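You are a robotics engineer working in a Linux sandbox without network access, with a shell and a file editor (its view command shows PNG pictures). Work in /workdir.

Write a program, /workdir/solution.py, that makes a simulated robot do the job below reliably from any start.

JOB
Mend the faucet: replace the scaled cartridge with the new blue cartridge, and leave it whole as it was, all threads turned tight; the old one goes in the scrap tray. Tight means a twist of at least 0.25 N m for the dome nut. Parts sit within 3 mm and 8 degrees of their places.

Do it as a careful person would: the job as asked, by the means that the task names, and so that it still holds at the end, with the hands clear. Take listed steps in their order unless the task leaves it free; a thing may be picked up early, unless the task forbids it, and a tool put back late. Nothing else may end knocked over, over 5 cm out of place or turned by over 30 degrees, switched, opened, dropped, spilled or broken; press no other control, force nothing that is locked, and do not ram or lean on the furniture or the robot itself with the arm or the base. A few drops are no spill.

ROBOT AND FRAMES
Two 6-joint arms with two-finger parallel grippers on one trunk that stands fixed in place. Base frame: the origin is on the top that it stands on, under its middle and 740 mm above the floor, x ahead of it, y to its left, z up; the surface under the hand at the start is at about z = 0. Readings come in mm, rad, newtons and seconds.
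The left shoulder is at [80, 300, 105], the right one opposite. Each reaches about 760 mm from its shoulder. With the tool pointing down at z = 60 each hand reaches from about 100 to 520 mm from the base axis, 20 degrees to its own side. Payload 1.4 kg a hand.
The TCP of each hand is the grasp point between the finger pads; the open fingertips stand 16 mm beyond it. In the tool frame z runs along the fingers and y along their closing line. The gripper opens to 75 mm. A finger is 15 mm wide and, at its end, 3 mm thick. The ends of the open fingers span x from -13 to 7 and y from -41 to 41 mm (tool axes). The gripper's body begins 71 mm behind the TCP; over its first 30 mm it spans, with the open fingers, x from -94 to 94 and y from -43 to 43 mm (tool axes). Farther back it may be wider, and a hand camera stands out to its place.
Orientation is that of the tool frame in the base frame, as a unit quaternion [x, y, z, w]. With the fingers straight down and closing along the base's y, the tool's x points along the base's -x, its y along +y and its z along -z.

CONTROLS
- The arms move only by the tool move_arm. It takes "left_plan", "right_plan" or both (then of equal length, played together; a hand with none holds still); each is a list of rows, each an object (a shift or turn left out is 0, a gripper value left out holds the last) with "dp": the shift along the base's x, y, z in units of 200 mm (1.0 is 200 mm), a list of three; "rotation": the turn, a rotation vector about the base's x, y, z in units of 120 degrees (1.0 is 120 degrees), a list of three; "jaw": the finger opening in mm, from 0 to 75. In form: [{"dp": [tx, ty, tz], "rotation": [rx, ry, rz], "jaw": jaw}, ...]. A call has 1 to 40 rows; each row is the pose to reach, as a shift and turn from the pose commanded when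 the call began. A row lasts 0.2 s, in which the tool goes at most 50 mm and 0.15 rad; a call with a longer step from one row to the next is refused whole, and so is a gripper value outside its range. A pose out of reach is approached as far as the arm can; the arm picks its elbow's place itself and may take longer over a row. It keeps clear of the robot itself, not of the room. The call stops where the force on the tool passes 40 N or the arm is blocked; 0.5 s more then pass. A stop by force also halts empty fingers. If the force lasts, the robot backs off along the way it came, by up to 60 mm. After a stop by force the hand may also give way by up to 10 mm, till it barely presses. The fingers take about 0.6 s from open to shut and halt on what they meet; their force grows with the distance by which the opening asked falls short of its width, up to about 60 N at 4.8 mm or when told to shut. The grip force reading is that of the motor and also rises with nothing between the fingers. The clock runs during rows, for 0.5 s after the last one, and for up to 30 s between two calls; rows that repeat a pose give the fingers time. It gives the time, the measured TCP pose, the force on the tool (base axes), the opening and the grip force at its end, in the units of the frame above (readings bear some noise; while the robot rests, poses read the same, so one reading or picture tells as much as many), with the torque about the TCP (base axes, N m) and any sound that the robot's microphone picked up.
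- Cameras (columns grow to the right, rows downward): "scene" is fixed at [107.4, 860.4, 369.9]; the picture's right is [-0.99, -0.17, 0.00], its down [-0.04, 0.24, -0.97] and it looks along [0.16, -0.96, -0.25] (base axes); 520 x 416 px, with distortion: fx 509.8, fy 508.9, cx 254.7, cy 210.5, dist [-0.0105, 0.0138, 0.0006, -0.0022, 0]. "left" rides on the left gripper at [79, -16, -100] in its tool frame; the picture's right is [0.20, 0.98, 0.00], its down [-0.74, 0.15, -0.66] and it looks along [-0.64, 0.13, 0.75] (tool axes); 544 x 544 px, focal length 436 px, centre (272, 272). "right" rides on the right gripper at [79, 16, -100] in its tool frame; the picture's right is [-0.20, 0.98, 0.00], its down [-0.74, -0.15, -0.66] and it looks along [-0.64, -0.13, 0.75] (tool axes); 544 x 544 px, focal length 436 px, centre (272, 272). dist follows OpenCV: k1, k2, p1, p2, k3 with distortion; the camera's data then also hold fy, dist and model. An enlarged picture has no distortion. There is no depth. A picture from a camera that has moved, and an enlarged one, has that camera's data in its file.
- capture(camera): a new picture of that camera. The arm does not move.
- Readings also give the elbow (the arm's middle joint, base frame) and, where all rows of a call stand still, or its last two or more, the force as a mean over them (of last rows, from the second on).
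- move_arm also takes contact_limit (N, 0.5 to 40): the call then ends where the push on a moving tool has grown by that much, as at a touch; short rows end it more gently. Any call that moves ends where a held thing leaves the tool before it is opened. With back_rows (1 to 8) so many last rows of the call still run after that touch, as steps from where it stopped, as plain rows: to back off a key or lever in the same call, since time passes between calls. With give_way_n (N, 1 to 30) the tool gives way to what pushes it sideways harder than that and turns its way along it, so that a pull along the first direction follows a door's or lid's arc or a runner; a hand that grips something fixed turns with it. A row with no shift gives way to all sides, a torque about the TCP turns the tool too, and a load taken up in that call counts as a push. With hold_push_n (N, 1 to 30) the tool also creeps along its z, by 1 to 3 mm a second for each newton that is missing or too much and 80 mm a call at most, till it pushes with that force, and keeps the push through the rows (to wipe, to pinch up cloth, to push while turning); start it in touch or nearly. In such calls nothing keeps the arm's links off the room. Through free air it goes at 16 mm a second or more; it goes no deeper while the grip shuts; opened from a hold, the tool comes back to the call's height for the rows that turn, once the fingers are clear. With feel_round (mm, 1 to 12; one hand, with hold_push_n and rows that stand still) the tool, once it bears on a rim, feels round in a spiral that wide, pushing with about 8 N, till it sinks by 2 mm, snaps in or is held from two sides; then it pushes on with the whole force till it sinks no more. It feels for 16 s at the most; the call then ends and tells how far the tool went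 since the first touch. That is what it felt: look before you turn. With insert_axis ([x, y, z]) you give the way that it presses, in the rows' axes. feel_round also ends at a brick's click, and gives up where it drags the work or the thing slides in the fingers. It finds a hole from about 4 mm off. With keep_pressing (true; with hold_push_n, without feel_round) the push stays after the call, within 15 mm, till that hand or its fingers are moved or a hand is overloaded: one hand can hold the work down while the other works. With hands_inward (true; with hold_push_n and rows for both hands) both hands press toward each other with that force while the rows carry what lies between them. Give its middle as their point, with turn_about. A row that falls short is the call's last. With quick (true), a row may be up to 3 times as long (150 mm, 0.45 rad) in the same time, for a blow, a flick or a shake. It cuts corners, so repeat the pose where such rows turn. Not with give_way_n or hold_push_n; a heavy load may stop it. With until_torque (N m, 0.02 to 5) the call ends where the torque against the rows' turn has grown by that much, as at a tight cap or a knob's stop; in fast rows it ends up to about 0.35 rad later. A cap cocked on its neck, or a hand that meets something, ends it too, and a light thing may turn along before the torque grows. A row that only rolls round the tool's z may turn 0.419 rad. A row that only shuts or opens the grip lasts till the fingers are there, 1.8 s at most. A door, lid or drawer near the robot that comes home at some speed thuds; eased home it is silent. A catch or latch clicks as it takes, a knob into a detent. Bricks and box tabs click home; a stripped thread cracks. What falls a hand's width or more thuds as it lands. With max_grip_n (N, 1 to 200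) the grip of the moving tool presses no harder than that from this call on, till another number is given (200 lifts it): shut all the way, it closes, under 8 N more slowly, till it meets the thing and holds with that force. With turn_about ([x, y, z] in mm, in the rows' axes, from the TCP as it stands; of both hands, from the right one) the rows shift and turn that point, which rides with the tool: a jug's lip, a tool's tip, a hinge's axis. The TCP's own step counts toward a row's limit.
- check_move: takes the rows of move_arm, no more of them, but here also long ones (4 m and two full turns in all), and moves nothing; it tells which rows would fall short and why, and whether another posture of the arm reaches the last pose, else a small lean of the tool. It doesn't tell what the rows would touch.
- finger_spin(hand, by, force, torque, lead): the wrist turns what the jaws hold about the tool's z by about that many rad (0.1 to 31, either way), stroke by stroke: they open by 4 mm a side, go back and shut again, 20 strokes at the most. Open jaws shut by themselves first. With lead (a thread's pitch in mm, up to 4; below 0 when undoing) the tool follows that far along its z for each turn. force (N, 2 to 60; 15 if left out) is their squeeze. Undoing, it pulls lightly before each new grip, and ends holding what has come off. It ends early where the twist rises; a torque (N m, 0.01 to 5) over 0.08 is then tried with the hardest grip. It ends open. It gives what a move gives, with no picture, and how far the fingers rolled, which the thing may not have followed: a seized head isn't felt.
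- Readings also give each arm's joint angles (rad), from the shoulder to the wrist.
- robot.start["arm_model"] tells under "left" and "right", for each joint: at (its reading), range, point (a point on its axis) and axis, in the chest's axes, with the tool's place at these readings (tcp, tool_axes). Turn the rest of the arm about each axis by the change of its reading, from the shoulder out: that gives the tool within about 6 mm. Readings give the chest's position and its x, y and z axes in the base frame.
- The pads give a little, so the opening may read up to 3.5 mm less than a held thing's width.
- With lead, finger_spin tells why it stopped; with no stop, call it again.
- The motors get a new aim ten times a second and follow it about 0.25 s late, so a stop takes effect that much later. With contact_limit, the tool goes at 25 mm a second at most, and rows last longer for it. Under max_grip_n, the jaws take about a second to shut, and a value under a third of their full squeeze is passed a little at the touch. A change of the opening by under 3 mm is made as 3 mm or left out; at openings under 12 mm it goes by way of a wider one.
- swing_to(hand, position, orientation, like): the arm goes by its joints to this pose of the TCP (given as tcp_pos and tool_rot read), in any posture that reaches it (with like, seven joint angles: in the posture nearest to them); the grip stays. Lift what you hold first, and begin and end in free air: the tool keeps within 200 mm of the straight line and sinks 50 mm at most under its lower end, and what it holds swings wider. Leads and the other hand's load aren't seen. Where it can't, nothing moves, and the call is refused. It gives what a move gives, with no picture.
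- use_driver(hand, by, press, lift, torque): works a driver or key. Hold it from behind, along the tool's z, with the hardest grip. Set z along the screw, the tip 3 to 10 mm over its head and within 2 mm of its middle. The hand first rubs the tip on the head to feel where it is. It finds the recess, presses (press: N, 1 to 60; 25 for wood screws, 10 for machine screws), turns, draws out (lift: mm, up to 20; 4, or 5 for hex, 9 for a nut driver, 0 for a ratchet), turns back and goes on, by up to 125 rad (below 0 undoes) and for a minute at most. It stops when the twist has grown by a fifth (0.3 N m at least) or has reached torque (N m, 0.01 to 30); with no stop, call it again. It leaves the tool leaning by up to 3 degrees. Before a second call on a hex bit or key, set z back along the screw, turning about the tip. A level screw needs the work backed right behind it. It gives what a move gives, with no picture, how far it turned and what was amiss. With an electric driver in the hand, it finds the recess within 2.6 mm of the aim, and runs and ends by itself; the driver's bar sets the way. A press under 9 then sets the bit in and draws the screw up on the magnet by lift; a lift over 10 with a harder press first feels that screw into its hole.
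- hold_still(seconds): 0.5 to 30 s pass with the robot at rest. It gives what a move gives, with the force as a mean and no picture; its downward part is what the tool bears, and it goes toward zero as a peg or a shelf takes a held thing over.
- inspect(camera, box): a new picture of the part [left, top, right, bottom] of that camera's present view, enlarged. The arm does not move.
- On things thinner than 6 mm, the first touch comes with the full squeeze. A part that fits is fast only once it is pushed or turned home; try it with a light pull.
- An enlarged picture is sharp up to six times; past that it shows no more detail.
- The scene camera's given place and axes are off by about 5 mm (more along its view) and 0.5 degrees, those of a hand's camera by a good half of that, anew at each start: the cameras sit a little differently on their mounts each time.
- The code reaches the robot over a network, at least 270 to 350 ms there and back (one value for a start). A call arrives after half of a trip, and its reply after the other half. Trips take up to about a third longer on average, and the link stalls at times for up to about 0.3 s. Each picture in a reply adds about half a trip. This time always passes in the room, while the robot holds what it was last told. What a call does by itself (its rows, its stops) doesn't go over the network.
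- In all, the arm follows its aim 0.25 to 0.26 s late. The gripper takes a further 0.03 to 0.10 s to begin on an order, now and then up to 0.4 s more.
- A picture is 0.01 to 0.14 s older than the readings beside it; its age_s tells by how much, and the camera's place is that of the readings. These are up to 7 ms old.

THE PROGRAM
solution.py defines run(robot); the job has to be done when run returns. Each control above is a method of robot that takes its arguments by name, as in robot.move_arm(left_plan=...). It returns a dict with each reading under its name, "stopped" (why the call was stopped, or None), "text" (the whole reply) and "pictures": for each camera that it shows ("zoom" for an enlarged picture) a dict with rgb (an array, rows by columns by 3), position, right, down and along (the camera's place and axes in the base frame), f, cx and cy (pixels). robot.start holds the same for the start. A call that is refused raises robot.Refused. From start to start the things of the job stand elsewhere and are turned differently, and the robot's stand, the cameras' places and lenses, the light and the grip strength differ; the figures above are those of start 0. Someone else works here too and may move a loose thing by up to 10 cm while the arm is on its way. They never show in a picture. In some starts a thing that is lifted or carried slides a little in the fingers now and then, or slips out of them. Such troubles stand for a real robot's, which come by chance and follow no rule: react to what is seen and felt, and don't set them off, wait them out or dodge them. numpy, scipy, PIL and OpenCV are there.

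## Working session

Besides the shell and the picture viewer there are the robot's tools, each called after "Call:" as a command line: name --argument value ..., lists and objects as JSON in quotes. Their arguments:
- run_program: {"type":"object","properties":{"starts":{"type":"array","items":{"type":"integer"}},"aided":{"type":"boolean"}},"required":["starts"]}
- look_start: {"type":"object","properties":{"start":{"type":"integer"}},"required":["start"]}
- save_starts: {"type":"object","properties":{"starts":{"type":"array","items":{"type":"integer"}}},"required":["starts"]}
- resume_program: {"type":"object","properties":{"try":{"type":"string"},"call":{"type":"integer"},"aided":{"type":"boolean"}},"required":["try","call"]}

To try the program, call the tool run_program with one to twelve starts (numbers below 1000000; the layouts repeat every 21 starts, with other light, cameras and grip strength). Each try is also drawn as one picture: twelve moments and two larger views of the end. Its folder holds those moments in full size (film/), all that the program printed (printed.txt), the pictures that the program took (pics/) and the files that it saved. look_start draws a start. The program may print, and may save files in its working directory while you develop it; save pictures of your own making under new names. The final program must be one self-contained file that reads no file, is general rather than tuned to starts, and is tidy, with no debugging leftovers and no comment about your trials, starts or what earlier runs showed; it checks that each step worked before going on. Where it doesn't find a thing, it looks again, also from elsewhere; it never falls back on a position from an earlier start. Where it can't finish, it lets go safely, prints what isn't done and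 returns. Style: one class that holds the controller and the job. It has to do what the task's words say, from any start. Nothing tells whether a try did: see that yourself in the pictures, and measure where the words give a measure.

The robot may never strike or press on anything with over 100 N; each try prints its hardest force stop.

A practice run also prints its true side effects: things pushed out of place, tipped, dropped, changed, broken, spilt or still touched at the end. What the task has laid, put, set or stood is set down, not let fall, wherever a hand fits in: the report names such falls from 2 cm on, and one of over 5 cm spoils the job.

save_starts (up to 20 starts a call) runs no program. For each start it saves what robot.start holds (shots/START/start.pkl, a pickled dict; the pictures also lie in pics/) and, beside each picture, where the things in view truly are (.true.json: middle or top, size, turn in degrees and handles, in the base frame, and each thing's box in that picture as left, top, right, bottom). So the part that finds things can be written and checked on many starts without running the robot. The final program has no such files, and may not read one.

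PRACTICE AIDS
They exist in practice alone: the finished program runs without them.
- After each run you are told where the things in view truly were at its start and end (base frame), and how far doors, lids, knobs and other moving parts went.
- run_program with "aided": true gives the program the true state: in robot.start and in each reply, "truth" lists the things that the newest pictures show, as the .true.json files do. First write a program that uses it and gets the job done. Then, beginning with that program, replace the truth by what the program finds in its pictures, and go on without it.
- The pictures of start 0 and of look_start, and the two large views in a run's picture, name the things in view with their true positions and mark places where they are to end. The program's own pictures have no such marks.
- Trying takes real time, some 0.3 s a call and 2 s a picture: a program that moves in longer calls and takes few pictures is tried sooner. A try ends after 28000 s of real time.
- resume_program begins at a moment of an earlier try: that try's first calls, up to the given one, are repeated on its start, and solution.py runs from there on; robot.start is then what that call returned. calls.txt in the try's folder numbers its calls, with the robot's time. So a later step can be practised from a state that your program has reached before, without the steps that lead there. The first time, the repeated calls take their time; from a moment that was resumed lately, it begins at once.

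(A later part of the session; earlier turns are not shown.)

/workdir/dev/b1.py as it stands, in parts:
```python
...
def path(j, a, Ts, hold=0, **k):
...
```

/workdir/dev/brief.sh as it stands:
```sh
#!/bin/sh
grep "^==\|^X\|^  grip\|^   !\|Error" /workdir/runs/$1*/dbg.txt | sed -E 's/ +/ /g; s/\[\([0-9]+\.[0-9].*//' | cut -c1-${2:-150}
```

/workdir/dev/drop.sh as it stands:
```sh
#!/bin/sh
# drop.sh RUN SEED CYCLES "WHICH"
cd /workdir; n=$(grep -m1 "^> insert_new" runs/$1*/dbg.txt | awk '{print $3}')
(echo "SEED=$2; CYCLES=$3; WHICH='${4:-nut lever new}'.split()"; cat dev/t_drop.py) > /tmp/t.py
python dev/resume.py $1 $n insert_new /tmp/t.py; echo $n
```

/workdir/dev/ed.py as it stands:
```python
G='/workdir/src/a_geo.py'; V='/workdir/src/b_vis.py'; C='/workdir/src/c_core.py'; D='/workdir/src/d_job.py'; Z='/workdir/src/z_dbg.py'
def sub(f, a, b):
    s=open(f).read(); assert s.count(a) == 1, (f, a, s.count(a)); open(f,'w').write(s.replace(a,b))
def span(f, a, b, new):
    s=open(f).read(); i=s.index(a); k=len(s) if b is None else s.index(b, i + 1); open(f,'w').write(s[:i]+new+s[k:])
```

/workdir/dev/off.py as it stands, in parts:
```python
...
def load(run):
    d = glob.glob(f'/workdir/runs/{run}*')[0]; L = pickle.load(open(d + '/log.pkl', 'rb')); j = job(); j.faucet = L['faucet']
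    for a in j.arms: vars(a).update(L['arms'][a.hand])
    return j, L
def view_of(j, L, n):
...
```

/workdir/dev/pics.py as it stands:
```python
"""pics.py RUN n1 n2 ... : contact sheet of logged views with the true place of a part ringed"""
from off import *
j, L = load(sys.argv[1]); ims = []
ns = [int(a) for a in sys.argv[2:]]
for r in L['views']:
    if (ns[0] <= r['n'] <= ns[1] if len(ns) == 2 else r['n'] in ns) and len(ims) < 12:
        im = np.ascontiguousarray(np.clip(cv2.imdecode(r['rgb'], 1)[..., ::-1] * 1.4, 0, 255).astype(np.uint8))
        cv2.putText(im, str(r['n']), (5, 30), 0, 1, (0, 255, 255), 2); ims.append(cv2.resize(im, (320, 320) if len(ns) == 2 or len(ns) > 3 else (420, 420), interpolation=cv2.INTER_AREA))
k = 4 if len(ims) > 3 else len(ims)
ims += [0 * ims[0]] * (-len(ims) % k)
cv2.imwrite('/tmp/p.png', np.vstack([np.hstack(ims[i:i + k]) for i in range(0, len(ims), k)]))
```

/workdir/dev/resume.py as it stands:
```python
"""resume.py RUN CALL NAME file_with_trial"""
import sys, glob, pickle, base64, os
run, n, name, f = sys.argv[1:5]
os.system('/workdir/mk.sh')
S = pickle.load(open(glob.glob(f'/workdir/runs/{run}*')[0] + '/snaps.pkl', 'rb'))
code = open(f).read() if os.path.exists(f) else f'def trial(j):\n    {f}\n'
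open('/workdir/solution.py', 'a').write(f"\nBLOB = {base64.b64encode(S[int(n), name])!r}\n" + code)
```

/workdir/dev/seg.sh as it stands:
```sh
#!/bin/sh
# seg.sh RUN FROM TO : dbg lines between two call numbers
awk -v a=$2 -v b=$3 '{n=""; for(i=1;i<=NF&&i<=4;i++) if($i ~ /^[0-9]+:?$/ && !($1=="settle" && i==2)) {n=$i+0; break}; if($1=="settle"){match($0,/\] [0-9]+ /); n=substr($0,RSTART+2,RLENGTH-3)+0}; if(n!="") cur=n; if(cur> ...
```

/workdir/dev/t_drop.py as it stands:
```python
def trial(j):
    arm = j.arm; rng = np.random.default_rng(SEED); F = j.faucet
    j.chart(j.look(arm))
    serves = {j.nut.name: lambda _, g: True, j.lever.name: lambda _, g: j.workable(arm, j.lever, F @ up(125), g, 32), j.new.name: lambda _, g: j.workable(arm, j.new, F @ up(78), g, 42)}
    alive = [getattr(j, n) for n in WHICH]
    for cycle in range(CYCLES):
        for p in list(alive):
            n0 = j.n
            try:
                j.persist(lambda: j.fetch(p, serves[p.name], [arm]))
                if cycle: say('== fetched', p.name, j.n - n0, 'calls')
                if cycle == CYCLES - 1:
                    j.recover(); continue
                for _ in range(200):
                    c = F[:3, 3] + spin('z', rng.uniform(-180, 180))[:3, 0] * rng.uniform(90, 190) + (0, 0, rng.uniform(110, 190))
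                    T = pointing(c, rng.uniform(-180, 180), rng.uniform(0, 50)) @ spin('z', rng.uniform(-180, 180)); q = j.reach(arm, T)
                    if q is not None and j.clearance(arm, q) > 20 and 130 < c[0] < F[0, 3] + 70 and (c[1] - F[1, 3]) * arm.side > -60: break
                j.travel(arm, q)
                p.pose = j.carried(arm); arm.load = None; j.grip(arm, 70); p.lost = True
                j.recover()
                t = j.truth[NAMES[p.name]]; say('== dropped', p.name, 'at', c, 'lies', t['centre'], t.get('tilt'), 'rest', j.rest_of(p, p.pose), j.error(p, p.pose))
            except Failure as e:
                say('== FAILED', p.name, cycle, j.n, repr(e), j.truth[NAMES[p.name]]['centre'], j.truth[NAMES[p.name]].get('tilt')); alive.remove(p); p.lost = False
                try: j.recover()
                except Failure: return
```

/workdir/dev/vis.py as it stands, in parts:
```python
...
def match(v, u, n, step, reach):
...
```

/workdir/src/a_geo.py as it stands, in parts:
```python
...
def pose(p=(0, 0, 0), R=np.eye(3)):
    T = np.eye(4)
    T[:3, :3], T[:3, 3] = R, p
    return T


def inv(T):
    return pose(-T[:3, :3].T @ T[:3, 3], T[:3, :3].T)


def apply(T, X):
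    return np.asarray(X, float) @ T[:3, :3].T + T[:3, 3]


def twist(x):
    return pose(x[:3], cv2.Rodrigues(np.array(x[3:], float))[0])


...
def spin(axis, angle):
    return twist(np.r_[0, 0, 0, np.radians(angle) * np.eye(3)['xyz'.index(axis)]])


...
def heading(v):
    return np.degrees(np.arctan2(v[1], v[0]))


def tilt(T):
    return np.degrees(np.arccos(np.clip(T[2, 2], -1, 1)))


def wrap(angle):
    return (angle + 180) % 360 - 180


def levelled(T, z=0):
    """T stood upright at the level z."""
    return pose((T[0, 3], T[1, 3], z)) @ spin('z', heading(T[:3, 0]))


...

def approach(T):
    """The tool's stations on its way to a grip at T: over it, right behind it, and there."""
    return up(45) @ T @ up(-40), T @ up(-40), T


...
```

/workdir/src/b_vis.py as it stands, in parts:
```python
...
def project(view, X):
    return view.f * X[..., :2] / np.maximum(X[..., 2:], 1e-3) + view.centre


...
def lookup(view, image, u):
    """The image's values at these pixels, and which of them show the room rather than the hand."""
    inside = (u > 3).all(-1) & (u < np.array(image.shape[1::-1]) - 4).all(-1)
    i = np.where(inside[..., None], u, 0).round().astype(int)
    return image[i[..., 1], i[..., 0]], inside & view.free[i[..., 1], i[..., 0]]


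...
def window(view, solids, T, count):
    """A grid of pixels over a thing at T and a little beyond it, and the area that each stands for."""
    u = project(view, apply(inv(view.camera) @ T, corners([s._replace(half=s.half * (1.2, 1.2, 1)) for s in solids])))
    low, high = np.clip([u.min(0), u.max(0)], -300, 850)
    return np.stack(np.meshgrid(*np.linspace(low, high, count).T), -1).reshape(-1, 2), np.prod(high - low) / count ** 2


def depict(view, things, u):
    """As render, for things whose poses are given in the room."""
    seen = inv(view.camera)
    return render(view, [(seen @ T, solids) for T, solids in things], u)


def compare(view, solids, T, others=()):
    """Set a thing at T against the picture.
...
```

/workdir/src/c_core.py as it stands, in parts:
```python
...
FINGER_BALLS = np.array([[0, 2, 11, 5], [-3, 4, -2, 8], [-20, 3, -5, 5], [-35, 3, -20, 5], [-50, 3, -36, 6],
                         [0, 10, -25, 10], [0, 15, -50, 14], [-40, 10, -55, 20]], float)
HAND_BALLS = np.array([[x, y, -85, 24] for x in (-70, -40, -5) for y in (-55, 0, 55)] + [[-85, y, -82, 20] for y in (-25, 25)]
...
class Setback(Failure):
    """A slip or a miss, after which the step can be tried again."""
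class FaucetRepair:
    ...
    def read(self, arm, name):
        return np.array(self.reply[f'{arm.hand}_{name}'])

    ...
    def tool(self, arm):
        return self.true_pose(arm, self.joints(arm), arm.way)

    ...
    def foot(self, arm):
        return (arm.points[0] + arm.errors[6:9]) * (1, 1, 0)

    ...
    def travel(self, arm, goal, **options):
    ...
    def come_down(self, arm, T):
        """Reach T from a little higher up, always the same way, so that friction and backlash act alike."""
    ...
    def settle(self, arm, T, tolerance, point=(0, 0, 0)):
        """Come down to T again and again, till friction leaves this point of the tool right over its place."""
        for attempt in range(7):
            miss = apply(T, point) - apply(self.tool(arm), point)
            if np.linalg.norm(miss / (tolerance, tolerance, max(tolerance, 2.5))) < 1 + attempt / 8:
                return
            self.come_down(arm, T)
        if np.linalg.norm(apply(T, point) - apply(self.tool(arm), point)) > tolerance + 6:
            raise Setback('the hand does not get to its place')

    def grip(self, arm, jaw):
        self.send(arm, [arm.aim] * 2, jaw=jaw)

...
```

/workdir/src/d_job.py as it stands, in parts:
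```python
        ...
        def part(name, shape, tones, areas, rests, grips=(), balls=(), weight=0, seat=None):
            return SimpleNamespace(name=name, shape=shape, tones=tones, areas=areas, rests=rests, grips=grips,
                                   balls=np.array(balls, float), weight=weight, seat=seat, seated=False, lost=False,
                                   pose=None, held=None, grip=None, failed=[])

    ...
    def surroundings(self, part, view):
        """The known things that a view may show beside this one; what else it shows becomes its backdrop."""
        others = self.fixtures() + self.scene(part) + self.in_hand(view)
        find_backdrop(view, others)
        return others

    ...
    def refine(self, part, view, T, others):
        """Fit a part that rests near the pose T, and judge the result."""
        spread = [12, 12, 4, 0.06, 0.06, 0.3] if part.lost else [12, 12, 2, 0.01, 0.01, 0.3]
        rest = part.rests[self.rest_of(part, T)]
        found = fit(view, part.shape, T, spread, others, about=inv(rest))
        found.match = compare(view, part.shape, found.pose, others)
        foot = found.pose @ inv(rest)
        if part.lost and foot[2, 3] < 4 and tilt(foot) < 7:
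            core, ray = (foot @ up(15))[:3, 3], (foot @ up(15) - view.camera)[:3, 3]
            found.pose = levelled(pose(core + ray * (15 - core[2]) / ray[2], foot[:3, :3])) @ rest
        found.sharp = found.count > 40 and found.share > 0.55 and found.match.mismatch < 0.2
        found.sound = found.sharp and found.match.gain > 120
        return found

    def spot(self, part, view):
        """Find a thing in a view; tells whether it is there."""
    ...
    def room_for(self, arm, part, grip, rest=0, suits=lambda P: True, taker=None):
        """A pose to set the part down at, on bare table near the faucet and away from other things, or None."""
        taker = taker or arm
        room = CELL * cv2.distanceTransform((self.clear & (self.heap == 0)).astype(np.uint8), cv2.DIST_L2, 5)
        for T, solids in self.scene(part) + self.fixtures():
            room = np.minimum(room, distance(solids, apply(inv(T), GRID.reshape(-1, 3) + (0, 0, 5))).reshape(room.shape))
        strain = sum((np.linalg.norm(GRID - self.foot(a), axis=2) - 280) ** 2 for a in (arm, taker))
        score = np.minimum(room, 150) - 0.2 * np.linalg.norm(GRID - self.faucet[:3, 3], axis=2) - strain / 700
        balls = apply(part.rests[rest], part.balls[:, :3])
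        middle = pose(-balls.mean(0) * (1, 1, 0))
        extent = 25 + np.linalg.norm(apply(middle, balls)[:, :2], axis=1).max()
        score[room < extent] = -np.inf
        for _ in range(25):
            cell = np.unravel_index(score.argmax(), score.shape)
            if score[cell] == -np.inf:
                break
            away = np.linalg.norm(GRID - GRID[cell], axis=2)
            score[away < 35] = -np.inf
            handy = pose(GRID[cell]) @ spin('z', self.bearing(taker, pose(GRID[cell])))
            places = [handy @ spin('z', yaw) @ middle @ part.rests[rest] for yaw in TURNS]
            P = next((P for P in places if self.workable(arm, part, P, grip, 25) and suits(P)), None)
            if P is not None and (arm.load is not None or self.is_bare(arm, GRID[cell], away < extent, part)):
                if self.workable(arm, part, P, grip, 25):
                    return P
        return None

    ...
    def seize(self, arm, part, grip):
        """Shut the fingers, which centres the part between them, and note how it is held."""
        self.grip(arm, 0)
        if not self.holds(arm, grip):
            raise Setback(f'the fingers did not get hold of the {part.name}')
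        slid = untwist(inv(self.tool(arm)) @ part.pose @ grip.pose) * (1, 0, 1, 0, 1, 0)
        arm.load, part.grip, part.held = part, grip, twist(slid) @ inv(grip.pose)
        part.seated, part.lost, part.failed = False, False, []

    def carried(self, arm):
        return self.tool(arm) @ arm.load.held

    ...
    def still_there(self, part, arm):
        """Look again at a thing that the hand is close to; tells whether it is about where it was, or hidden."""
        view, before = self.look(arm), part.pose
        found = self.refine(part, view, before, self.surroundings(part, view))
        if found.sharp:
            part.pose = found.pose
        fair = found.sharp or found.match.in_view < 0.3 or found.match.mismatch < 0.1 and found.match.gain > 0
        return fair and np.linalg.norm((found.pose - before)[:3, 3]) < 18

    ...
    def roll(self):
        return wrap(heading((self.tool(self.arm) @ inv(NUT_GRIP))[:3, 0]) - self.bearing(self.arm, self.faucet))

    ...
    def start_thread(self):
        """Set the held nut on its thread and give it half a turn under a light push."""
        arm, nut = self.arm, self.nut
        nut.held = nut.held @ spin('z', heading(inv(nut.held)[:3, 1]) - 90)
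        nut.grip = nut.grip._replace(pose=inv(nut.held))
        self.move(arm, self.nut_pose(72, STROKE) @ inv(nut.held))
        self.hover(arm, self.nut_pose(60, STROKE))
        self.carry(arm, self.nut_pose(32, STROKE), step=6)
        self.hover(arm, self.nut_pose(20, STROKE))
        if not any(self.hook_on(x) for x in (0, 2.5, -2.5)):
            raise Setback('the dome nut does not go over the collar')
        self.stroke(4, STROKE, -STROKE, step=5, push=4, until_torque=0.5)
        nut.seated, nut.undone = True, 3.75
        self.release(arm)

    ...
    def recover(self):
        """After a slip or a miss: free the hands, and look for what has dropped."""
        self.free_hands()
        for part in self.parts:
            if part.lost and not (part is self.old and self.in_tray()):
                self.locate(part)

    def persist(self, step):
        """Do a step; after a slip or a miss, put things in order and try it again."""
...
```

```bash
cd /workdir/dev && cat > e.py <<'EOF'
from ed import *
sub(C, """                         [0, 10, -25, 10], [0, 15, -50, 14], [-40, 10, -55, 20]], float)""", """                         [-64, 4, -52, 9], [0, 10, -25, 10], [0, 15, -50, 14], [-40, 10, -55, 20]], float)""")
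span(C, "        for attempt in range(7):\n            miss", "    def grip(", '''        sag = arm.sag.copy()
        for attempt in range(8):
            miss = apply(T, point) - apply(self.tool(arm), point)
            if np.linalg.norm(miss / (tolerance, tolerance, max(tolerance, 2.5))) < 1 + attempt / 8:
                return
            if attempt == 7 or attempt and miss[2] < -2.5 and self.read(arm, 'force')[2] > 14:
                break
            self.come_down(arm, T)
        if attempt < 7 or np.linalg.norm(miss) > tolerance + 6:
            arm.sag = sag
            raise Setback('the hand does not get to its place')

''')
sub('/workdir/dev/t_drop.py', "> -60: break", "> -60 and all(np.linalg.norm((o.pose[:3, 3] - c)[:2]) > 130 for o in j.parts if o is not p) and np.linalg.norm((c - F[:3, 3] + (60, 0, 0))[:2]) > 120: break")
sub('/workdir/dev/t_drop.py', "rng.uniform(90, 190)", "rng.uniform(110, 260)")
sub('/workdir/dev/t_drop.py', "rng.uniform(110, 190))", "rng.uniform(90, 170))")
EOF
python e.py; cd ..; dev/drop.sh 040_start14 4 7 "nut lever"
```

```text
141
```

Call:
resume_program --try "040_start14" --call 141 --aided true

```text
start 14: the program ran to its end; ended at 1025 s after 219 calls; force stops 0; side effects: mx lever is still touched; picture: runs/043_start14/film.png
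truly, at the start (base frame, mm): blue cartridge middle [272.0, 202.0, 33.0], turned -168.0 degrees; dome nut middle [315.0, 100.0, 108.0], turned -90.0 degrees; lever handle middle [282.0, 100.0, 138.0], turned -90.0 degrees; scrap tray middle [187.0, -179.0, 15.0], turned -70.0 degrees; leaflet middle [634.0, 138.0, 133.0], turned -108.0 degrees; pen pot middle [710.0, -450.0, 49.0], turned -90.0 degrees; tool box lid middle [699.0, 590.0, 167.0], turned to -0.0 degrees (shut 0.0, open 105.0); tool box middle [700.0, 590.0, 62.0], turned -90.0 degrees
truly, at the end (base frame, mm): blue cartridge middle [272.0, 202.0, 33.0], turned -168.0 degrees; dome nut middle [276.0, 313.0, 13.0], turned -122.0 degrees; lever handle middle [441.0, 271.0, 76.0], turned 178.0 degrees; scaled cartridge middle [186.0, -176.0, 37.0], turned -167.0 degrees; leaflet middle [634.0, 138.0, 133.0], turned -108.0 degrees; scrap tray middle [187.0, -179.0, 15.0], turned -70.0 degrees; tool box middle [700.0, 590.0, 62.0], turned -90.0 degrees; tool box lid middle [699.0, 590.0, 167.0], turned to -0.0 degrees (shut 0.0, open 105.0)
truly, parts that move: tool box lid turns from 0 (shut) to 105 (open) degrees: -0 at the start, -0 to -0 on the way, -0 at the end
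FAILED 360 TypeError("unsupported operand type(s) for +: 'NoneType' and 'float'")
```

```bash
cd /workdir && dev/brief.sh 043 150
```

```text
 grip 144 l dome nut rest 0 fit w48.5 o70 slant 0 to 90 at [171.2 -9.2 0.1]
 ! 154 ['heard: thud'] 
== dropped dome nut at [307.2 352.4 147.2] lies [295.0, 443.0, 13.0] 0 rest 0 err [-2.9 1.1 0. ] yaw 94 tilt 0/0
 grip 164 l lever rest 0 fit w44 o66 slant 20 to -0 at [465.9 303.1 0. ]
== dropped lever at [ 420.7 -101.5 126.5] lies [484.0, -193.0, 14.0] 180 rest 2 err [-4. -0.4 -1. ] tilt 180/180
 grip 204 l dome nut rest 0 fit w48.5 o70 slant 0 to 0 at [298.9 441.5 0. ]
== fetched dome nut 12 calls
== dropped dome nut at [375.3 350.7 110.5] lies [331.0, 413.0, 13.0] 0 rest 0 err [-2.6 0.9 0. ] yaw 14 tilt 0/0
 grip 233 r lever rest 2 turn w44 o66 slant 45 to 73 at [ 486.2 -165.5 26.5]
 grip 259 l lever rest 1 turn w44 o66 slant 52 to 29 at [272.1 -50.6 22.6]
 grip 283 l lever rest 0 fit w44 o66 slant 20 to -58 at [437.4 249.7 -0.5]
== fetched lever 65 calls
== dropped lever at [133.1 130.5 96.1] lies [161.0, 139.0, 14.0] 0 rest 0 err [-1.1 -2. -0.5] yaw 0 tilt 0/0
 grip 308 l dome nut rest 0 fit w48.5 o70 slant 0 to 0 at [335.1 411.3 0. ]
== fetched dome nut 12 calls
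== dropped dome nut at [301.4 349.5 98.3] lies [276.0, 313.0, 13.0] 0 rest 0 err [-3.8 0.1 0. ] yaw 36 tilt 0/0
 grip 334 l lever rest 0 fit w44 o66 slant 20 to 37 at [136.2 151.2 0. ]
 grip 352 l lever rest 0 fit w44 o66 slant 20 to -85 at [442.6 235.6 0.1]
== fetched lever 32 calls
TypeError: unsupported operand type(s) for +: 'NoneType' and 'float'
```

```bash
cd /workdir && sed -i 's/for _ in range(200):/for _ in range(3000):/; s/rng.uniform(0, 50))/rng.uniform(35, 100))/' dev/t_drop.py && dev/drop.sh 040_start18 5 8 "nut"
```

```text
127
```

Call:
resume_program --try "040_start18" --call 127 --aided true

```text
start 18: the program ran to its end; ended at 446 s after 58 calls; force stops 0; side effects: none; picture: runs/044_start18/film.png
truly, at the start (base frame, mm): blue cartridge middle [311.0, 222.0, 33.0], turned -149.0 degrees; dome nut middle [315.0, 100.0, 108.0], turned -90.0 degrees; lever handle middle [282.0, 100.0, 138.0], turned -90.0 degrees; scrap top [194.0, -120.0, 4.0], turned -60.0 degrees; scrap tray middle [194.0, -120.0, 15.0], turned -60.0 degrees; leaflet middle [599.0, 50.0, 133.0], turned -94.0 degrees; pen pot middle [710.0, -450.0, 49.0], turned -90.0 degrees; tool box lid middle [699.0, 590.0, 167.0], turned to -0.0 degrees (shut 0.0, open 105.0); tool box middle [700.0, 590.0, 62.0], turned -90.0 degrees
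truly, at the end (base frame, mm): blue cartridge middle [311.0, 222.0, 33.0], turned -149.0 degrees; dome nut middle [219.0, 326.0, 13.0], turned 104.0 degrees; lever handle middle [413.0, 348.0, 14.0], turned -84.0 degrees; scaled cartridge middle [193.0, -119.0, 37.0], turned -164.0 degrees; scrap top [194.0, -120.0, 4.0], turned -60.0 degrees; scrap tray middle [194.0, -120.0, 15.0], turned -60.0 degrees
truly, parts that move: tool box lid turns from 0 (shut) to 105 (open) degrees: -0 at the start, -0 to -0 on the way, -0 at the end
END 185 445.4
```

```bash
cd /workdir && dev/brief.sh 044 150
```

```text
 grip 130 l dome nut rest 0 fit w48.5 o70 slant 0 to 88 at [160.2 30.6 -0. ]
X pick_up 134: Setback('the dome nut is not where it was')
 grip 142 l dome nut rest 0 turn w48.5 o70 slant 45 to 47 at [185.1 127. -0. ]
X pick_up 146: Setback('the dome nut is not where it was')
 grip 152 l dome nut rest 0 turn w48.5 o70 slant 38 to 47 at [184.9 126.5 -0.1]
 grip 172 l dome nut rest 0 fit w48.5 o70 slant 0 to 107 at [151.8 21.7 -0. ]
 ! 183 ['heard: thud', 'stopped in row 30 (left hand): the held thing left the tool; the commanded pose is now the measured one'] 
== FAILED dome nut 0 183 Setback('the dome nut slipped out of the fingers') [189.0, 320.0, 27.0] 115
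```

```bash
cd /workdir && dev/seg.sh 044 142 147 | cut -c1-190; python - <<'EOF'
s=open('/workdir/dev/t_drop.py').read()
s=s.replace("""                j.travel(arm, q)
                p.pose = j.carried(arm); arm.load = None; j.grip(arm, 70); p.lost = True
                j.recover()
""","""                try:
                    j.travel(arm, q); p.pose = j.carried(arm); arm.load = None; j.grip(arm, 70); p.lost = True
                except Setback: pass
                j.persist(j.recover)
""")
open('/workdir/dev/t_drop.py','w').write(s)
EOF
cd dev; python pics.py 044 142 144 146; cd ..; dev/drop.sh 040_start18 5 8 "nut"
```

```text
 grip 142 l dome nut rest 0 turn w48.5 o70 slant 45 to 47 at [185.1 127. -0. ]
> pick_up 142 t=358.2 dome nut
 there 144 dome nut True 100 0.71 m0.05 err [ 2.3 0.1 -0. ] yaw 48 tilt 0/0
 there 146 dome nut False 73 0.46 m0.07 err [ 2.3 0.1 -0. ] yaw 48 tilt 0/0
X pick_up 146: Setback('the dome nut is not where it was')
> recover 146 t=367.0
127
```

View /tmp/p.png

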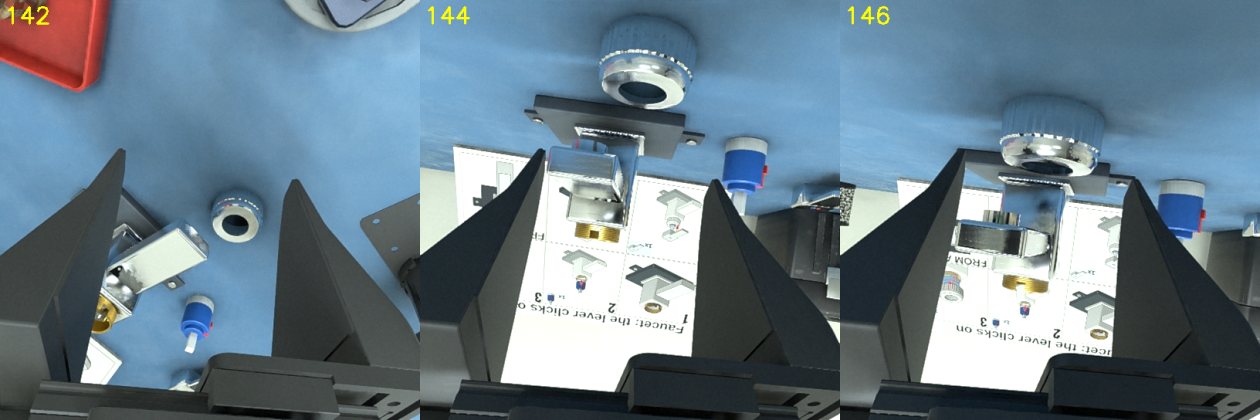

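Call:
resume_program --try "040_start18" --call 127 --aided true

```text
start 18: the program ran to its end; ended at 882 s after 249 calls; force stops 0; side effects: none; picture: runs/045_start18/film.png
truly, at the start (base frame, mm): blue cartridge middle [311.0, 222.0, 33.0], turned -149.0 degrees; dome nut middle [315.0, 100.0, 108.0], turned -90.0 degrees; lever handle middle [282.0, 100.0, 138.0], turned -90.0 degrees; scrap top [194.0, -120.0, 4.0], turned -60.0 degrees; scrap tray middle [194.0, -120.0, 15.0], turned -60.0 degrees; leaflet middle [599.0, 50.0, 133.0], turned -94.0 degrees; pen pot middle [710.0, -450.0, 49.0], turned -90.0 degrees; tool box lid middle [699.0, 590.0, 167.0], turned to -0.0 degrees (shut 0.0, open 105.0); tool box middle [700.0, 590.0, 62.0], turned -90.0 degrees
truly, at the end (base frame, mm): blue cartridge middle [311.0, 222.0, 33.0], turned -149.0 degrees; dome nut middle [244.0, 435.0, 13.0], turned 160.0 degrees; lever handle middle [413.0, 348.0, 14.0], turned -84.0 degrees; scaled cartridge middle [193.0, -119.0, 37.0], turned -164.0 degrees; scrap top [194.0, -120.0, 4.0], turned -60.0 degrees; scrap tray middle [194.0, -120.0, 15.0], turned -60.0 degrees
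truly, parts that move: tool box lid turns from 0 (shut) to 105 (open) degrees: -0 at the start, -0 to -0 on the way, -0 at the end
END 376 881.7
```

```bash
cd /workdir && dev/brief.sh 045 150
```

```text
 grip 130 l dome nut rest 0 fit w48.5 o70 slant 0 to 76 at [160.3 30.7 -0. ]
X pick_up 134: Setback('the dome nut is not where it was')
 grip 142 l dome nut rest 0 turn w48.5 o70 slant 45 to 47 at [185.4 127.1 0. ]
X pick_up 146: Setback('the dome nut is not where it was')
 grip 152 l dome nut rest 0 turn w48.5 o70 slant 38 to 47 at [184.4 126.4 0. ]
 grip 174 l dome nut rest 0 fit w48.5 o70 slant 0 to 103 at [148.6 23.2 -0. ]
 ! 184 ['heard: thud'] 
== dropped dome nut at [269. 351.9 165.3] lies [222.0, 286.0, 13.0] 180 rest 2 err [-0.5 2.1 0. ] tilt 180/180
 grip 202 l dome nut rest 2 turn w48.5 o70 slant 38 to -91 at [219.7 286.3 26. ]
 grip 224 l dome nut rest 2 turn w48.5 o70 slant 45 to 46 at [237.5 433.3 26. ]
 grip 248 l dome nut rest 2 turn w48.5 o70 slant 45 to 46 at [237.4 426. 26. ]
 grip 278 l dome nut rest 2 turn w48.5 o70 slant 45 to 46 at [237.5 434.3 26. ]
 grip 302 l dome nut rest 2 turn w48.5 o70 slant 45 to 46 at [238.5 436.1 26. ]
 grip 328 l dome nut rest 2 turn w48.5 o70 slant 45 to 46 at [239.6 437.1 26. ]
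 grip 352 l dome nut rest 2 turn w48.5 o70 slant 45 to 46 at [239.4 436.1 26. ]
X fetch 374: Failure('the dome nut cannot be brought into a handy position')
== FAILED dome nut 1 374 Failure('the dome nut cannot be brought into a handy position') [244.0, 435.0, 13.0] 180
```

```bash
cd /workdir && dev/seg.sh 045 222 250 | grep -v "sight" | cut -c1-210
```

```text
 spot 222 dome nut True [(133, 0.88, 2, 0.03, 1550), (132, 0.87, 2, 0.02, 1494)] (([237.5, 433.3, 26. ]), 2, 'err [2.5 2.1 0. ] tilt 180/180')
> relay 222 t=537.9 dome nut
 grip 224 l dome nut rest 2 turn w48.5 o70 slant 45 to 46 at [237.5 433.3 26. ]
> pick_up 224 t=545.9 dome nut
 there 226 dome nut True 98 0.94 m0.04 err [3.7 4.1 0. ] tilt 180/180
 there 228 dome nut True 84 0.82 m0.05 err [3.6 8.1 0. ] tilt 180/180
 settle 1 [0.3 0.3 2.1] 231 l tool [-81.7 331. 18.6] yaw -97 tilt 134.7 F [-3.1 -5.1 9. ] tz -0.14 w 70.0 g 0.1
 gauge 233 dome nut True [] [0. 0. 0. 0. 0. 0.] err [5. 6.9 0. ] tilt 180/180
> set_down 234 t=563.9
 gauge 236 dome nut True [] [0. 0. 0. 0. 0. 0.] err [5.2 6.1 0.1] tilt 180/180
 go 238 l load [-78.5 330.5 26.1] yaw 38 tilt 179.7 F [-1.4 -1.8 7.7] tz 0.00 w 47.9 g 57.7 | true [-73. 327. 0.] yaw -116 tilt 180 
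 spot 244 dome nut True [(168, 0.98, 2, 0.02, 1306), (167, 0.98, 2, 0.01, 1368)] (([238.2, 426.5, 26. ]), 2, 'err [3. 1.4 0. ] tilt 180/180')
 spot 246 dome nut True [(147, 0.95, 2, 0.02, 1984), (145, 0.95, 2, 0.02, 1936)] (([237.4, 426. , 26. ]), 2, 'err [2.2 0.9 0. ] tilt 180/180')
> relay 246 t=591.1 dome nut
 grip 248 l dome nut rest 2 turn w48.5 o70 slant 45 to 46 at [237.4 426. 26. ]
> pick_up 248 t=599.1 dome nut
 there 250 dome nut True 102 0.98 m0.05 err [4.5 4.3 0. ] tilt 180/180
```

```bash
cd /workdir/dev && cat > e.py <<'EOF'
from ed import *
sub(G, '''def approach(''', '''def squared(grip):
    """The same grip on a round part whose frame is turned so that the fingers point toward its +x."""
    T = grip.pose
    return grip._replace(pose=spin('z', -heading(T[:3, 2] - 0.01 * T[:3, 0])) @ T)


def approach(''')
sub(D, """            found.pose = levelled(pose(core + ray * (15 - core[2]) / ray[2], foot[:3, :3])) @ rest
""", """            core += ray * (15 - core[2]) * ray[2] / (ray[2] ** 2 + 55 ** 2)
            found.pose = levelled(pose(core, foot[:3, :3])) @ rest
""")
sub(D, """        taker = taker or arm
""", """        taker, grip = taker or arm, squared(grip) if part is self.nut else grip
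""")
sub(D, """        arm.load, part.grip, part.held = part, grip, twist(slid) @ inv(grip.pose)
""", """        part.grip = squared(grip) if part is self.nut else grip
        arm.load, part.held = part, twist(slid) @ inv(part.grip.pose)
""")
sub(D, """        nut.held = nut.held @ spin('z', heading(inv(nut.held)[:3, 1]) - 90)
        nut.grip = nut.grip._replace(pose=inv(nut.held))
""", "")
sub(D, "fair = found.sharp or found.match.in_view < 0.3 or", "fair = found.count > 35 or found.match.in_view < 0.3 or")
EOF
python e.py; cd ..;  dev/drop.sh 040_start18 5 8 "nut"
```

```text
127
```

Call:
resume_program --try "040_start18" --call 127 --aided true

```text
start 18: the program ran to its end; ended at 2089 s after 534 calls; force stops 0; side effects: none; picture: runs/046_start18/film.png
truly, at the start (base frame, mm): blue cartridge middle [311.0, 222.0, 33.0], turned -149.0 degrees; dome nut middle [315.0, 100.0, 108.0], turned -90.0 degrees; lever handle middle [282.0, 100.0, 138.0], turned -90.0 degrees; scrap top [194.0, -120.0, 4.0], turned -60.0 degrees; scrap tray middle [194.0, -120.0, 15.0], turned -60.0 degrees; leaflet middle [599.0, 50.0, 133.0], turned -94.0 degrees; pen pot middle [710.0, -450.0, 49.0], turned -90.0 degrees; tool box lid middle [699.0, 590.0, 167.0], turned to -0.0 degrees (shut 0.0, open 105.0); tool box middle [700.0, 590.0, 62.0], turned -90.0 degrees
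truly, at the end (base frame, mm): blue cartridge middle [311.0, 222.0, 33.0], turned -149.0 degrees; dome nut middle [248.0, 451.0, 25.0], turned -111.0 degrees; lever handle middle [413.0, 348.0, 14.0], turned -84.0 degrees; scaled cartridge middle [193.0, -119.0, 37.0], turned -164.0 degrees; scrap tray middle [194.0, -120.0, 15.0], turned -60.0 degrees; leaflet middle [599.0, 50.0, 133.0], turned -94.0 degrees
truly, parts that move: tool box lid turns from 0 (shut) to 105 (open) degrees: -0 at the start, -0 to -0 on the way, -0 at the end
FAILED 661 TypeError("unsupported operand type(s) for +: 'NoneType' and 'float'")
```

```bash
cd /workdir && dev/brief.sh 046 150
```

```text
 grip 130 l dome nut rest 0 fit w48.5 o70 slant 0 to 86 at [160.4 30.7 -0. ]
X pick_up 134: Setback('the dome nut is not where it was')
 grip 142 l dome nut rest 0 turn w48.5 o70 slant 45 to 47 at [184.8 126.8 0. ]
 grip 162 l dome nut rest 0 fit w48.5 o70 slant 0 to -1 at [231.5 383.5 -0.2]
 ! 172 ['heard: thud'] 
== dropped dome nut at [269. 351.9 165.3] lies [269.0, 272.0, 25.0] 90 rest 1 err [ 3.1 2.3 -0.5] tilt 90/90
 grip 264 l dome nut rest 1 shift w25.5 o47.5 slant 38 to -96 at [257.4 275.6 24.5]
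 grip 341 l dome nut rest 1 turn w48.5 o70 slant 45 to -60 at [264.7 459. 24.5]
X pick_up 343: Setback('the dome nut is not where it was')
 grip 455 l dome nut rest 1 turn w48.5 o70 slant 45 to -62 at [264.2 456.1 24.5]
X pick_up 457: Setback('the dome nut is not where it was')
 grip 575 l dome nut rest 1 turn w48.5 o70 slant 45 to -63 at [264.1 455.7 24.5]
X pick_up 577: Setback('the dome nut is not where it was')
X locate 661: TypeError("unsupported operand type(s) for +: 'NoneType' and 'float'")
TypeError: unsupported operand type(s) for +: 'NoneType' and 'float'
```

```bash
cd /workdir && dev/seg.sh 046 172 380 | grep -v "sight\|room_for" | cut -c1-150 | sed -n '1,14p;30,50p;68,84p'; tail -22 runs/046*/dbg.txt | grep -v "^    [~^]" | tail -12; cd dev; python pics.py 046 176 178 180 262 264 266 281 283 339 341 343 347
```

```text
 ! 172 ['heard: thud'] [(70.0, 0.1), (0.0, 40.9)]
> recover 172 t=425.0
 spot 176 dome nut False [(15, 0.43, 1, 0.08, 990), (14, 0.26, 1, 0.06, 1113)] 
 spot 178 dome nut False [(32, 0.53, 1, 0.12, 1137), (24, 0.41, 1, 0.12, 955)] 
 spot 180 dome nut False [(43, 0.37, 1, 0.05, 1439), (42, 0.37, 1, 0.05, 1460)] 
 spot 182 dome nut False [(26, 0.59, 1, 0.06, 799), (25, 0.62, 1, 0.05, 945)] 
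 spot 184 dome nut False [(22, 0.43, 1, 0.07, 484), (22, 0.43, 1, 0.1, 247)] 
 spot 186 dome nut False [(40, 0.75, 1, 0.14, 272), (36, 0.78, 1, 0.12, 303)] 
 spot 188 dome nut False [(29, 0.45, 1, 0.04, 624), (28, 0.44, 1, 0.05, 555)] 
 spot 190 dome nut False [(33, 0.5, 1, 0.08, 178), (32, 0.63, 1, 0.04, 498)] 
 spot 192 dome nut False [(20, 0.17, 1, 0.09, 290), (15, 0.5, 1, 0.14, 54)] 
 spot 194 dome nut False [(14, 0.33, 2, 0.03, 319), (3, 0.08, 1, 0.06, 232)] 
 spot 196 dome nut False [(14, 0.42, 1, 0.07, 539), (14, 0.52, 1, 0.1, 177)] 
 spot 209 dome nut False [(7, 0.07, 0, 0.08, -2727), (6, 0.46, 1, 0.09, 1036)] 
 spot 242 dome nut True [(65, 0.78, 1, 0.04, 1090), (64, 0.77, 1, 0.04, 1064)] (([280. , 268. , 24.5]), 1, 'err [-0.3 -0.1 -0.5] tilt 90/90')
 spot 244 dome nut False [(42, 0.37, 1, 0.07, 1294), (39, 0.35, 1, 0.07, 1328)] 
 spot 246 dome nut False [(40, 0.44, 1, 0.06, 919), (38, 0.37, 1, 0.06, 894)] 
 spot 248 dome nut False [(43, 0.52, 1, 0.09, 343), (43, 0.38, 1, 0.07, 463)] 
 spot 250 dome nut False [(0, 0.0, 1, 1.0, 0)] 
 spot 252 dome nut True [(48, 0.81, 1, 0.06, 891), (38, 0.81, 1, 0.05, 890)] (([255.1, 275.2, 24.5]), 1, 'err [ 0.1 1. -0.5] tilt 90/90')
 spot 254 dome nut False [(22, 0.22, 1, 0.1, 33), (20, 0.3, 1, 0.07, 497)] 
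 spot 256 dome nut False [(24, 0.2, 1, 0.08, 173), (18, 0.15, 1, 0.06, 437)] 
 spot 258 dome nut False [(38, 0.72, 1, 0.04, 661), (37, 0.67, 1, 0.04, 712)] 
 spot 260 dome nut True [(64, 0.79, 1, 0.07, 456), (46, 0.96, 1, 0.04, 507)] (([277.4, 266.8, 24.5]), 1, 'err [-2.9 -1.4 -0.5] tilt 90/90')
 spot 262 dome nut True [(65, 0.77, 1, 0.05, 1394), (44, 0.52, 1, 0.05, 1400)] (([257.4, 275.6, 24.5]), 1, 'err [ 2.6 1.8 -0.5] tilt 90/90')
> relay 262 t=759.4 dome nut
 grip 264 l dome nut rest 1 shift w25.5 o47.5 slant 38 to -96 at [257.4 275.6 24.5]
> pick_up 264 t=766.2 dome nut
 there 266 dome nut True 77 0.78 m0.06 err [-2.6 -2.2 -0.5] tilt 90/90
 there 268 dome nut True 53 0.38 m0.05 err [-2.6 -2.2 -0.5] tilt 90/90
 settle 0 [ 0.1 0.2 -0.4] 269 l tool [-53.8 170.7 32.2] yaw -103 tilt 142.3 F [0.6 1.5 1.3] tz -0.08 w 46.9 g 0.1
 gauge 271 dome nut True [] [0. 0. 0. 0. 0. 0.] err [-0.2 -2.3 -0.5] tilt 90/91
> set_down 272 t=782.5
 gauge 274 dome nut True [] [0. 0. 0. 0. 0. 0.] err [ 3.7 1.6 -0.9] tilt 90/92
 go 276 l load [-82.5 373.6 23.1] yaw 100 tilt 90.1 F [-0.6 -0.3 4.5] tz 0.01 w 24.1 g 57.6 | true [-61. 371. 12.] yaw -17 tilt 92 
 spot 319 dome nut False [(0, 0.0, 1, 0.01, 0)] 
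 spot 321 dome nut False [(0, 0.0, 1, 1.0, 0)] 
 spot 323 dome nut False [(0, 0.0, 1, 0.05, 9)] 
 spot 325 dome nut False [(19, 0.13, 1, 0.11, 736), (19, 0.49, 1, 0.11, 442)] 
 spot 327 dome nut False [(39, 0.38, 1, 0.05, 467), (22, 0.67, 1, 0.08, 354)] 
 spot 329 dome nut False [(0, 0.0, 1, 0.01, -1)] 
 spot 331 dome nut False [(21, 0.33, 2, 0.05, 232), (0, 0.0, 1, 0.08, 189)] 
 spot 335 dome nut False [(0, 0.0, 1, 0.05, 0)] 
 spot 337 dome nut True [(55, 0.98, 1, 0.04, 473), (55, 0.98, 1, 0.04, 463)] (([264.7, 459. , 24.5]), 1, 'err [12.4 13.3 -0.5] tilt 90/90')
> relay 337 t=992.1 dome nut
 grip 341 l dome nut rest 1 turn w48.5 o70 slant 45 to -60 at [264.7 459. 24.5]
> pick_up 341 t=1010.9 dome nut
 there 343 dome nut False 8 0.07 m0.17 err [12.4 13.3 -0.5] tilt 90/90
X pick_up 343: Setback('the dome nut is not where it was')
> recover 343 t=1014.4
 spot 347 dome nut False [(20, 0.54, 1, 0.09, 225), (18, 0.16, 1, 0.05, 570)] 
 spot 349 dome nut True [(72, 0.87, 1, 0.06, 468), (70, 0.86, 1, 0.06, 495)] (([254.7, 444.9, 24.5]), 1, 'err [ 2.1 0.1 -0.5] tilt 90/90')
    v = super().look(arm)
  File "solution.py", line 860, in look
    return self.update(view)
           ~~~~~~~~~~~^^^^^^
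  File "solution.py", line 863, in update
    view.camera = self.true_pose(view.arm, view.q, view.way) @ self.eye(view.arm)
                  ~~~~~~~~~~~~~~^^^^^^^^^^^^^^^^^^^^^^^^^^^^
  File "solution.py", line 595, in true_pose
    return self.stand(arm, errors) @ self.chain(arm, q + errors[:6] + errors[18:] * way)[0]
                                                     ~~^~~~~~~~~~~~
TypeError: unsupported operand type(s) for +: 'NoneType' and 'float'
```

View /tmp/p.png

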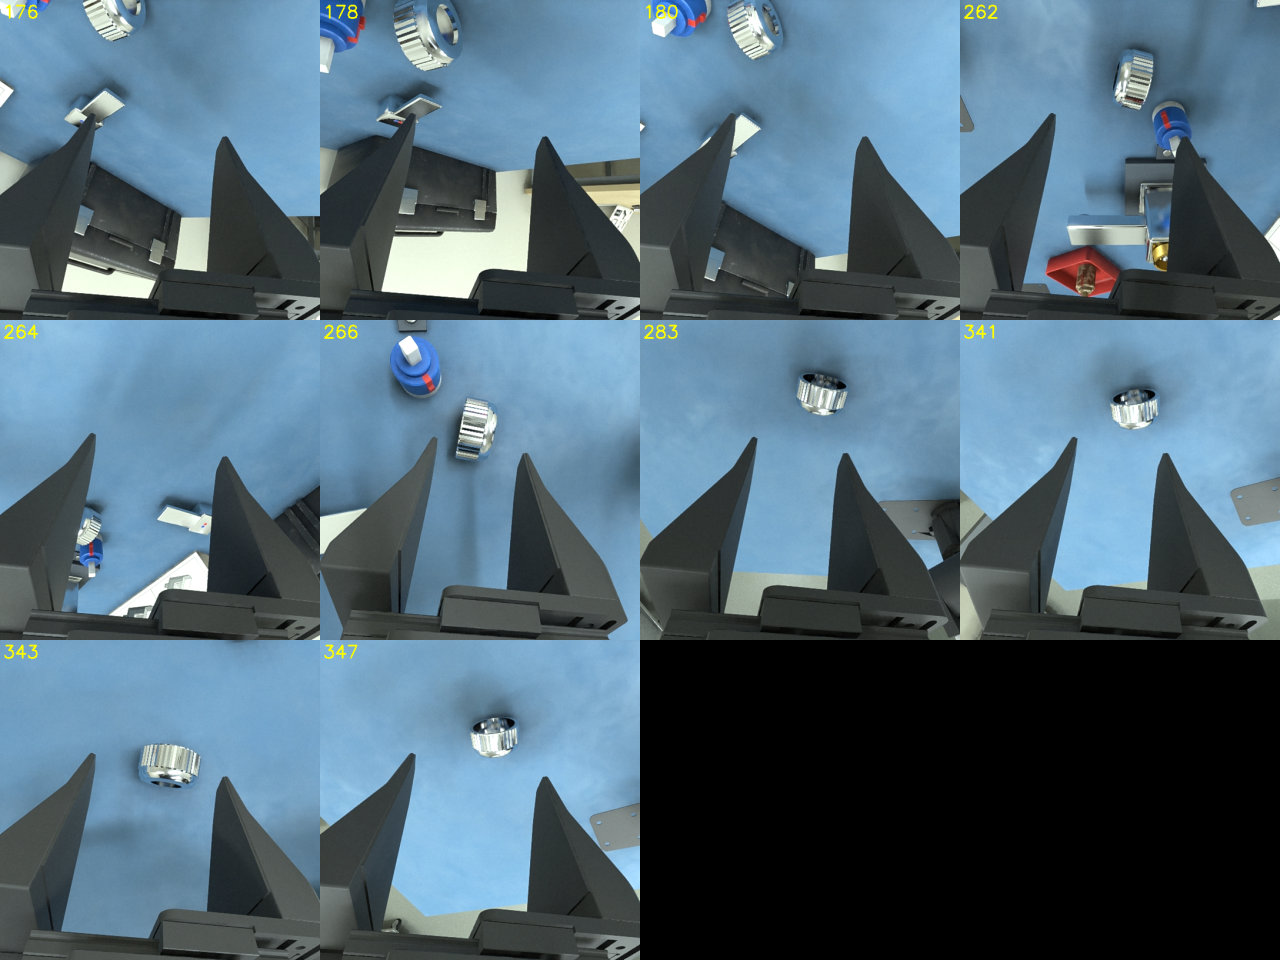

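```bash
cd /workdir/dev && cat > r15.py <<'EOF'
"""nut on its side: picture, tone, model at the true pose"""
from off import *
j, L = load(sys.argv[1]); p = j.nut; rows = []
F0 = pose([315, 100, 0])
for n in map(int, sys.argv[2:]):
    v = view_of(j, L, n); j.arm = v.arm; p.lost = True; others = j.surroundings(p, v); t = v.rec['truth']['dome nut']
    if len(rows) == 0: print(t)
    c = apply(j.faucet @ inv(F0), t['centre'])
    cands = [pose(c * (1, 1, 0) + (x, y, 0)) @ spin('z', a) @ p.rests[1] for a in range(0, 360, 10) for x in (-3, 0, 3) for y in (-3, 0, 3)]
    g = np.array([compare(v, p.shape, T, others).gain for T in cands]); T = cands[g.argmax()]; G = g.reshape(36, 9).max(1)
    print(n, 'axis', heading(T[:3, 2]), int(G.max()), 'opposite', int(np.roll(G, 18)[G.argmax()]), t['yaw'])
    u = window(v, p.shape, T, 2)[0]; c = u.mean(0); r = int(np.abs(u - c).max() * 1.0); c = c.round().astype(int)
    U = np.stack(np.meshgrid(np.linspace(c[0] - r, c[0] + r, 200), np.linspace(c[1] - r, c[1] + r, 200)), -1).reshape(-1, 2)
    col = lambda t: cv2.applyColorMap(np.clip((t.reshape(200, 200) + 1) * 170, 0, 255).astype(np.uint8), cv2.COLORMAP_JET)
    rgb = np.clip(lookup(v, v.rgb, U)[0].reshape(200, 200, 3)[..., ::-1] * 1.2, 0, 255).astype(np.uint8)
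    rows.append(np.vstack([rgb, col(lookup(v, v.tone, U)[0]), col(depict(v, [(T, p.shape)] + others, U)[1])]))
cv2.imwrite('/tmp/p.png', np.hstack(rows))
EOF
python r15.py 046 178 262 266 283 343 347
```

```text
{'name': 'dome nut', 'centre': [269.0, 272.0, 25.0], 'size': [50.0, 50.0, 26.0], 'yaw': -105.0, 'tilt': 90, 'foot_top_z': [-8.0, 58.0]}
178 axis 170.0 1861 opposite 388 -105.0
262 axis 170.0 1351 opposite 1223 -105.0
266 axis 160.0 978 opposite 872 -105.0
283 axis -59.99999999999999 652 opposite 537 -111.0
343 axis 160.0 1430 opposite 902 -111.0
347 axis -170.0 563 opposite 509 -111.0
```

View /tmp/p.png

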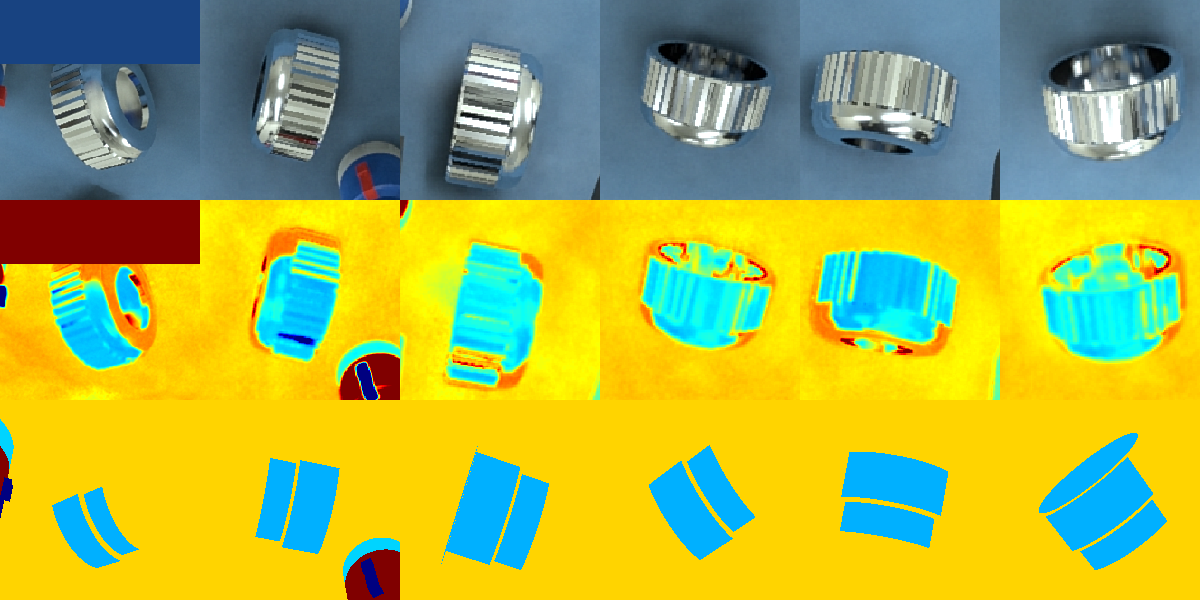

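```bash
cd /workdir/dev && cat > ev.py <<'EOF'
"""ev.py part tilts RUNS... : how well lost parts are spotted in logged views"""
from off import *
from multiprocessing import Pool
NAMES = {'lever': 'lever handle', 'nut': 'dome nut', 'old': 'scaled cartridge', 'new': 'blue cartridge'}
C = {'lever': (-33, 0, 13.5), 'nut': (0, 0, 13), 'old': (-1.5, 0, 33), 'new': (-1.5, 0, 33)}
key, tilts = sys.argv[1], [int(t) for t in sys.argv[2].split(',')]
def work(job_):
    d, half = job_
    j, L = load(d); p = getattr(j, key); out = []; k = 0
    F0 = pose(pickle.load(open('/workdir/shots/%d/start.pkl' % 0, 'rb')) and [0, 0, 0])
    for r in L['views']:
        t = r['truth'].get(NAMES[key])
        if r['tag'] not in ('locate',) or r['load'] or NAMES[key] not in r['fresh'] or r['parts'][p.name][1] or not any(abs(t['tilt'] - x) < 12 for x in tilts): continue
        if np.linalg.norm(r['camera'][:3, 3] - t['centre']) > 420: continue
        k += 1
        if k % 2 != half or k > 60: continue
        v = view_of(j, L, r['n']); j.arm = v.arm; p.pose = None; p.lost = True
        u = project(v, apply(inv(v.camera), np.array(t['centre']) + [[x, y, 0] for x in (-15, 15) for y in (-15, 15)]))
        if not lookup(v, v.tone, u)[1].all(): continue
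        ok = j.spot(p, v); res = 'miss'
        if ok:
            e = apply(p.pose, C[key]) - t['centre']; dt = tilt(p.pose) - t['tilt']
            dy = wrap(heading(p.pose[:3, 2]) - t['yaw'] + 90) if key == 'nut' and abs(t['tilt'] - 90) < 12 else 0
            res = 'good' if np.linalg.norm(e) < 16 and abs(dt) < 15 and abs(dy) < 12 else 'wrong'
            if res == 'wrong': print(d, r['n'], e, round(dt), round(dy))
        out.append((round(t['tilt'] / 90) * 90, res, d, r['n']))
    return out
runs = [os.path.basename(d) for a in sys.argv[3:] for d in sorted(glob.glob(f'/workdir/runs/{a}*'))]
out = sum(Pool(2).map(work, [(d, h) for d in runs for h in (0, 1)], 1), [])
for t in tilts: print(t, {r: sum(o[:2] == (t, r) for o in out) for r in ('good', 'wrong', 'miss')}, [f'{o[2][:3]}:{o[3]}' for o in out if o[:2] == (t, 'miss')][:14])
EOF
export OMP_NUM_THREADS=1; time python ev.py nut 0,90,180 038 039 040_start10 042 043 045 046 2>&1 | tail -20
```

```text
                                                                     ~^^^^^^^^^
KeyError: 'fresh'
"""

The above exception was the direct cause of the following exception:

Traceback (most recent call last):
  File "/workdir/dev/ev.py", line 29, in <module>
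    out = sum(Pool(2).map(work, [(d, h) for d in runs for h in (0, 1)], 1), [])
              ~~~~~~~~~~~^^^^^^^^^^^^^^^^^^^^^^^^^^^^^^^^^^^^^^^^^^^^^^^^^
KeyError: 'fresh'
046_start18 238 [ 3.2  2.9 -0.6] -9 -175
046_start18 262 [ 1.1  1.  -0.5] 0 -177
046_start18 236 [ 1.6  1.5 -0.5] 0 -176
046_start18 252 [-1.3  0.1 -0.5] 0 -179
real	3m35.865s
user	6m46.330s
sys	0m0.459s
```

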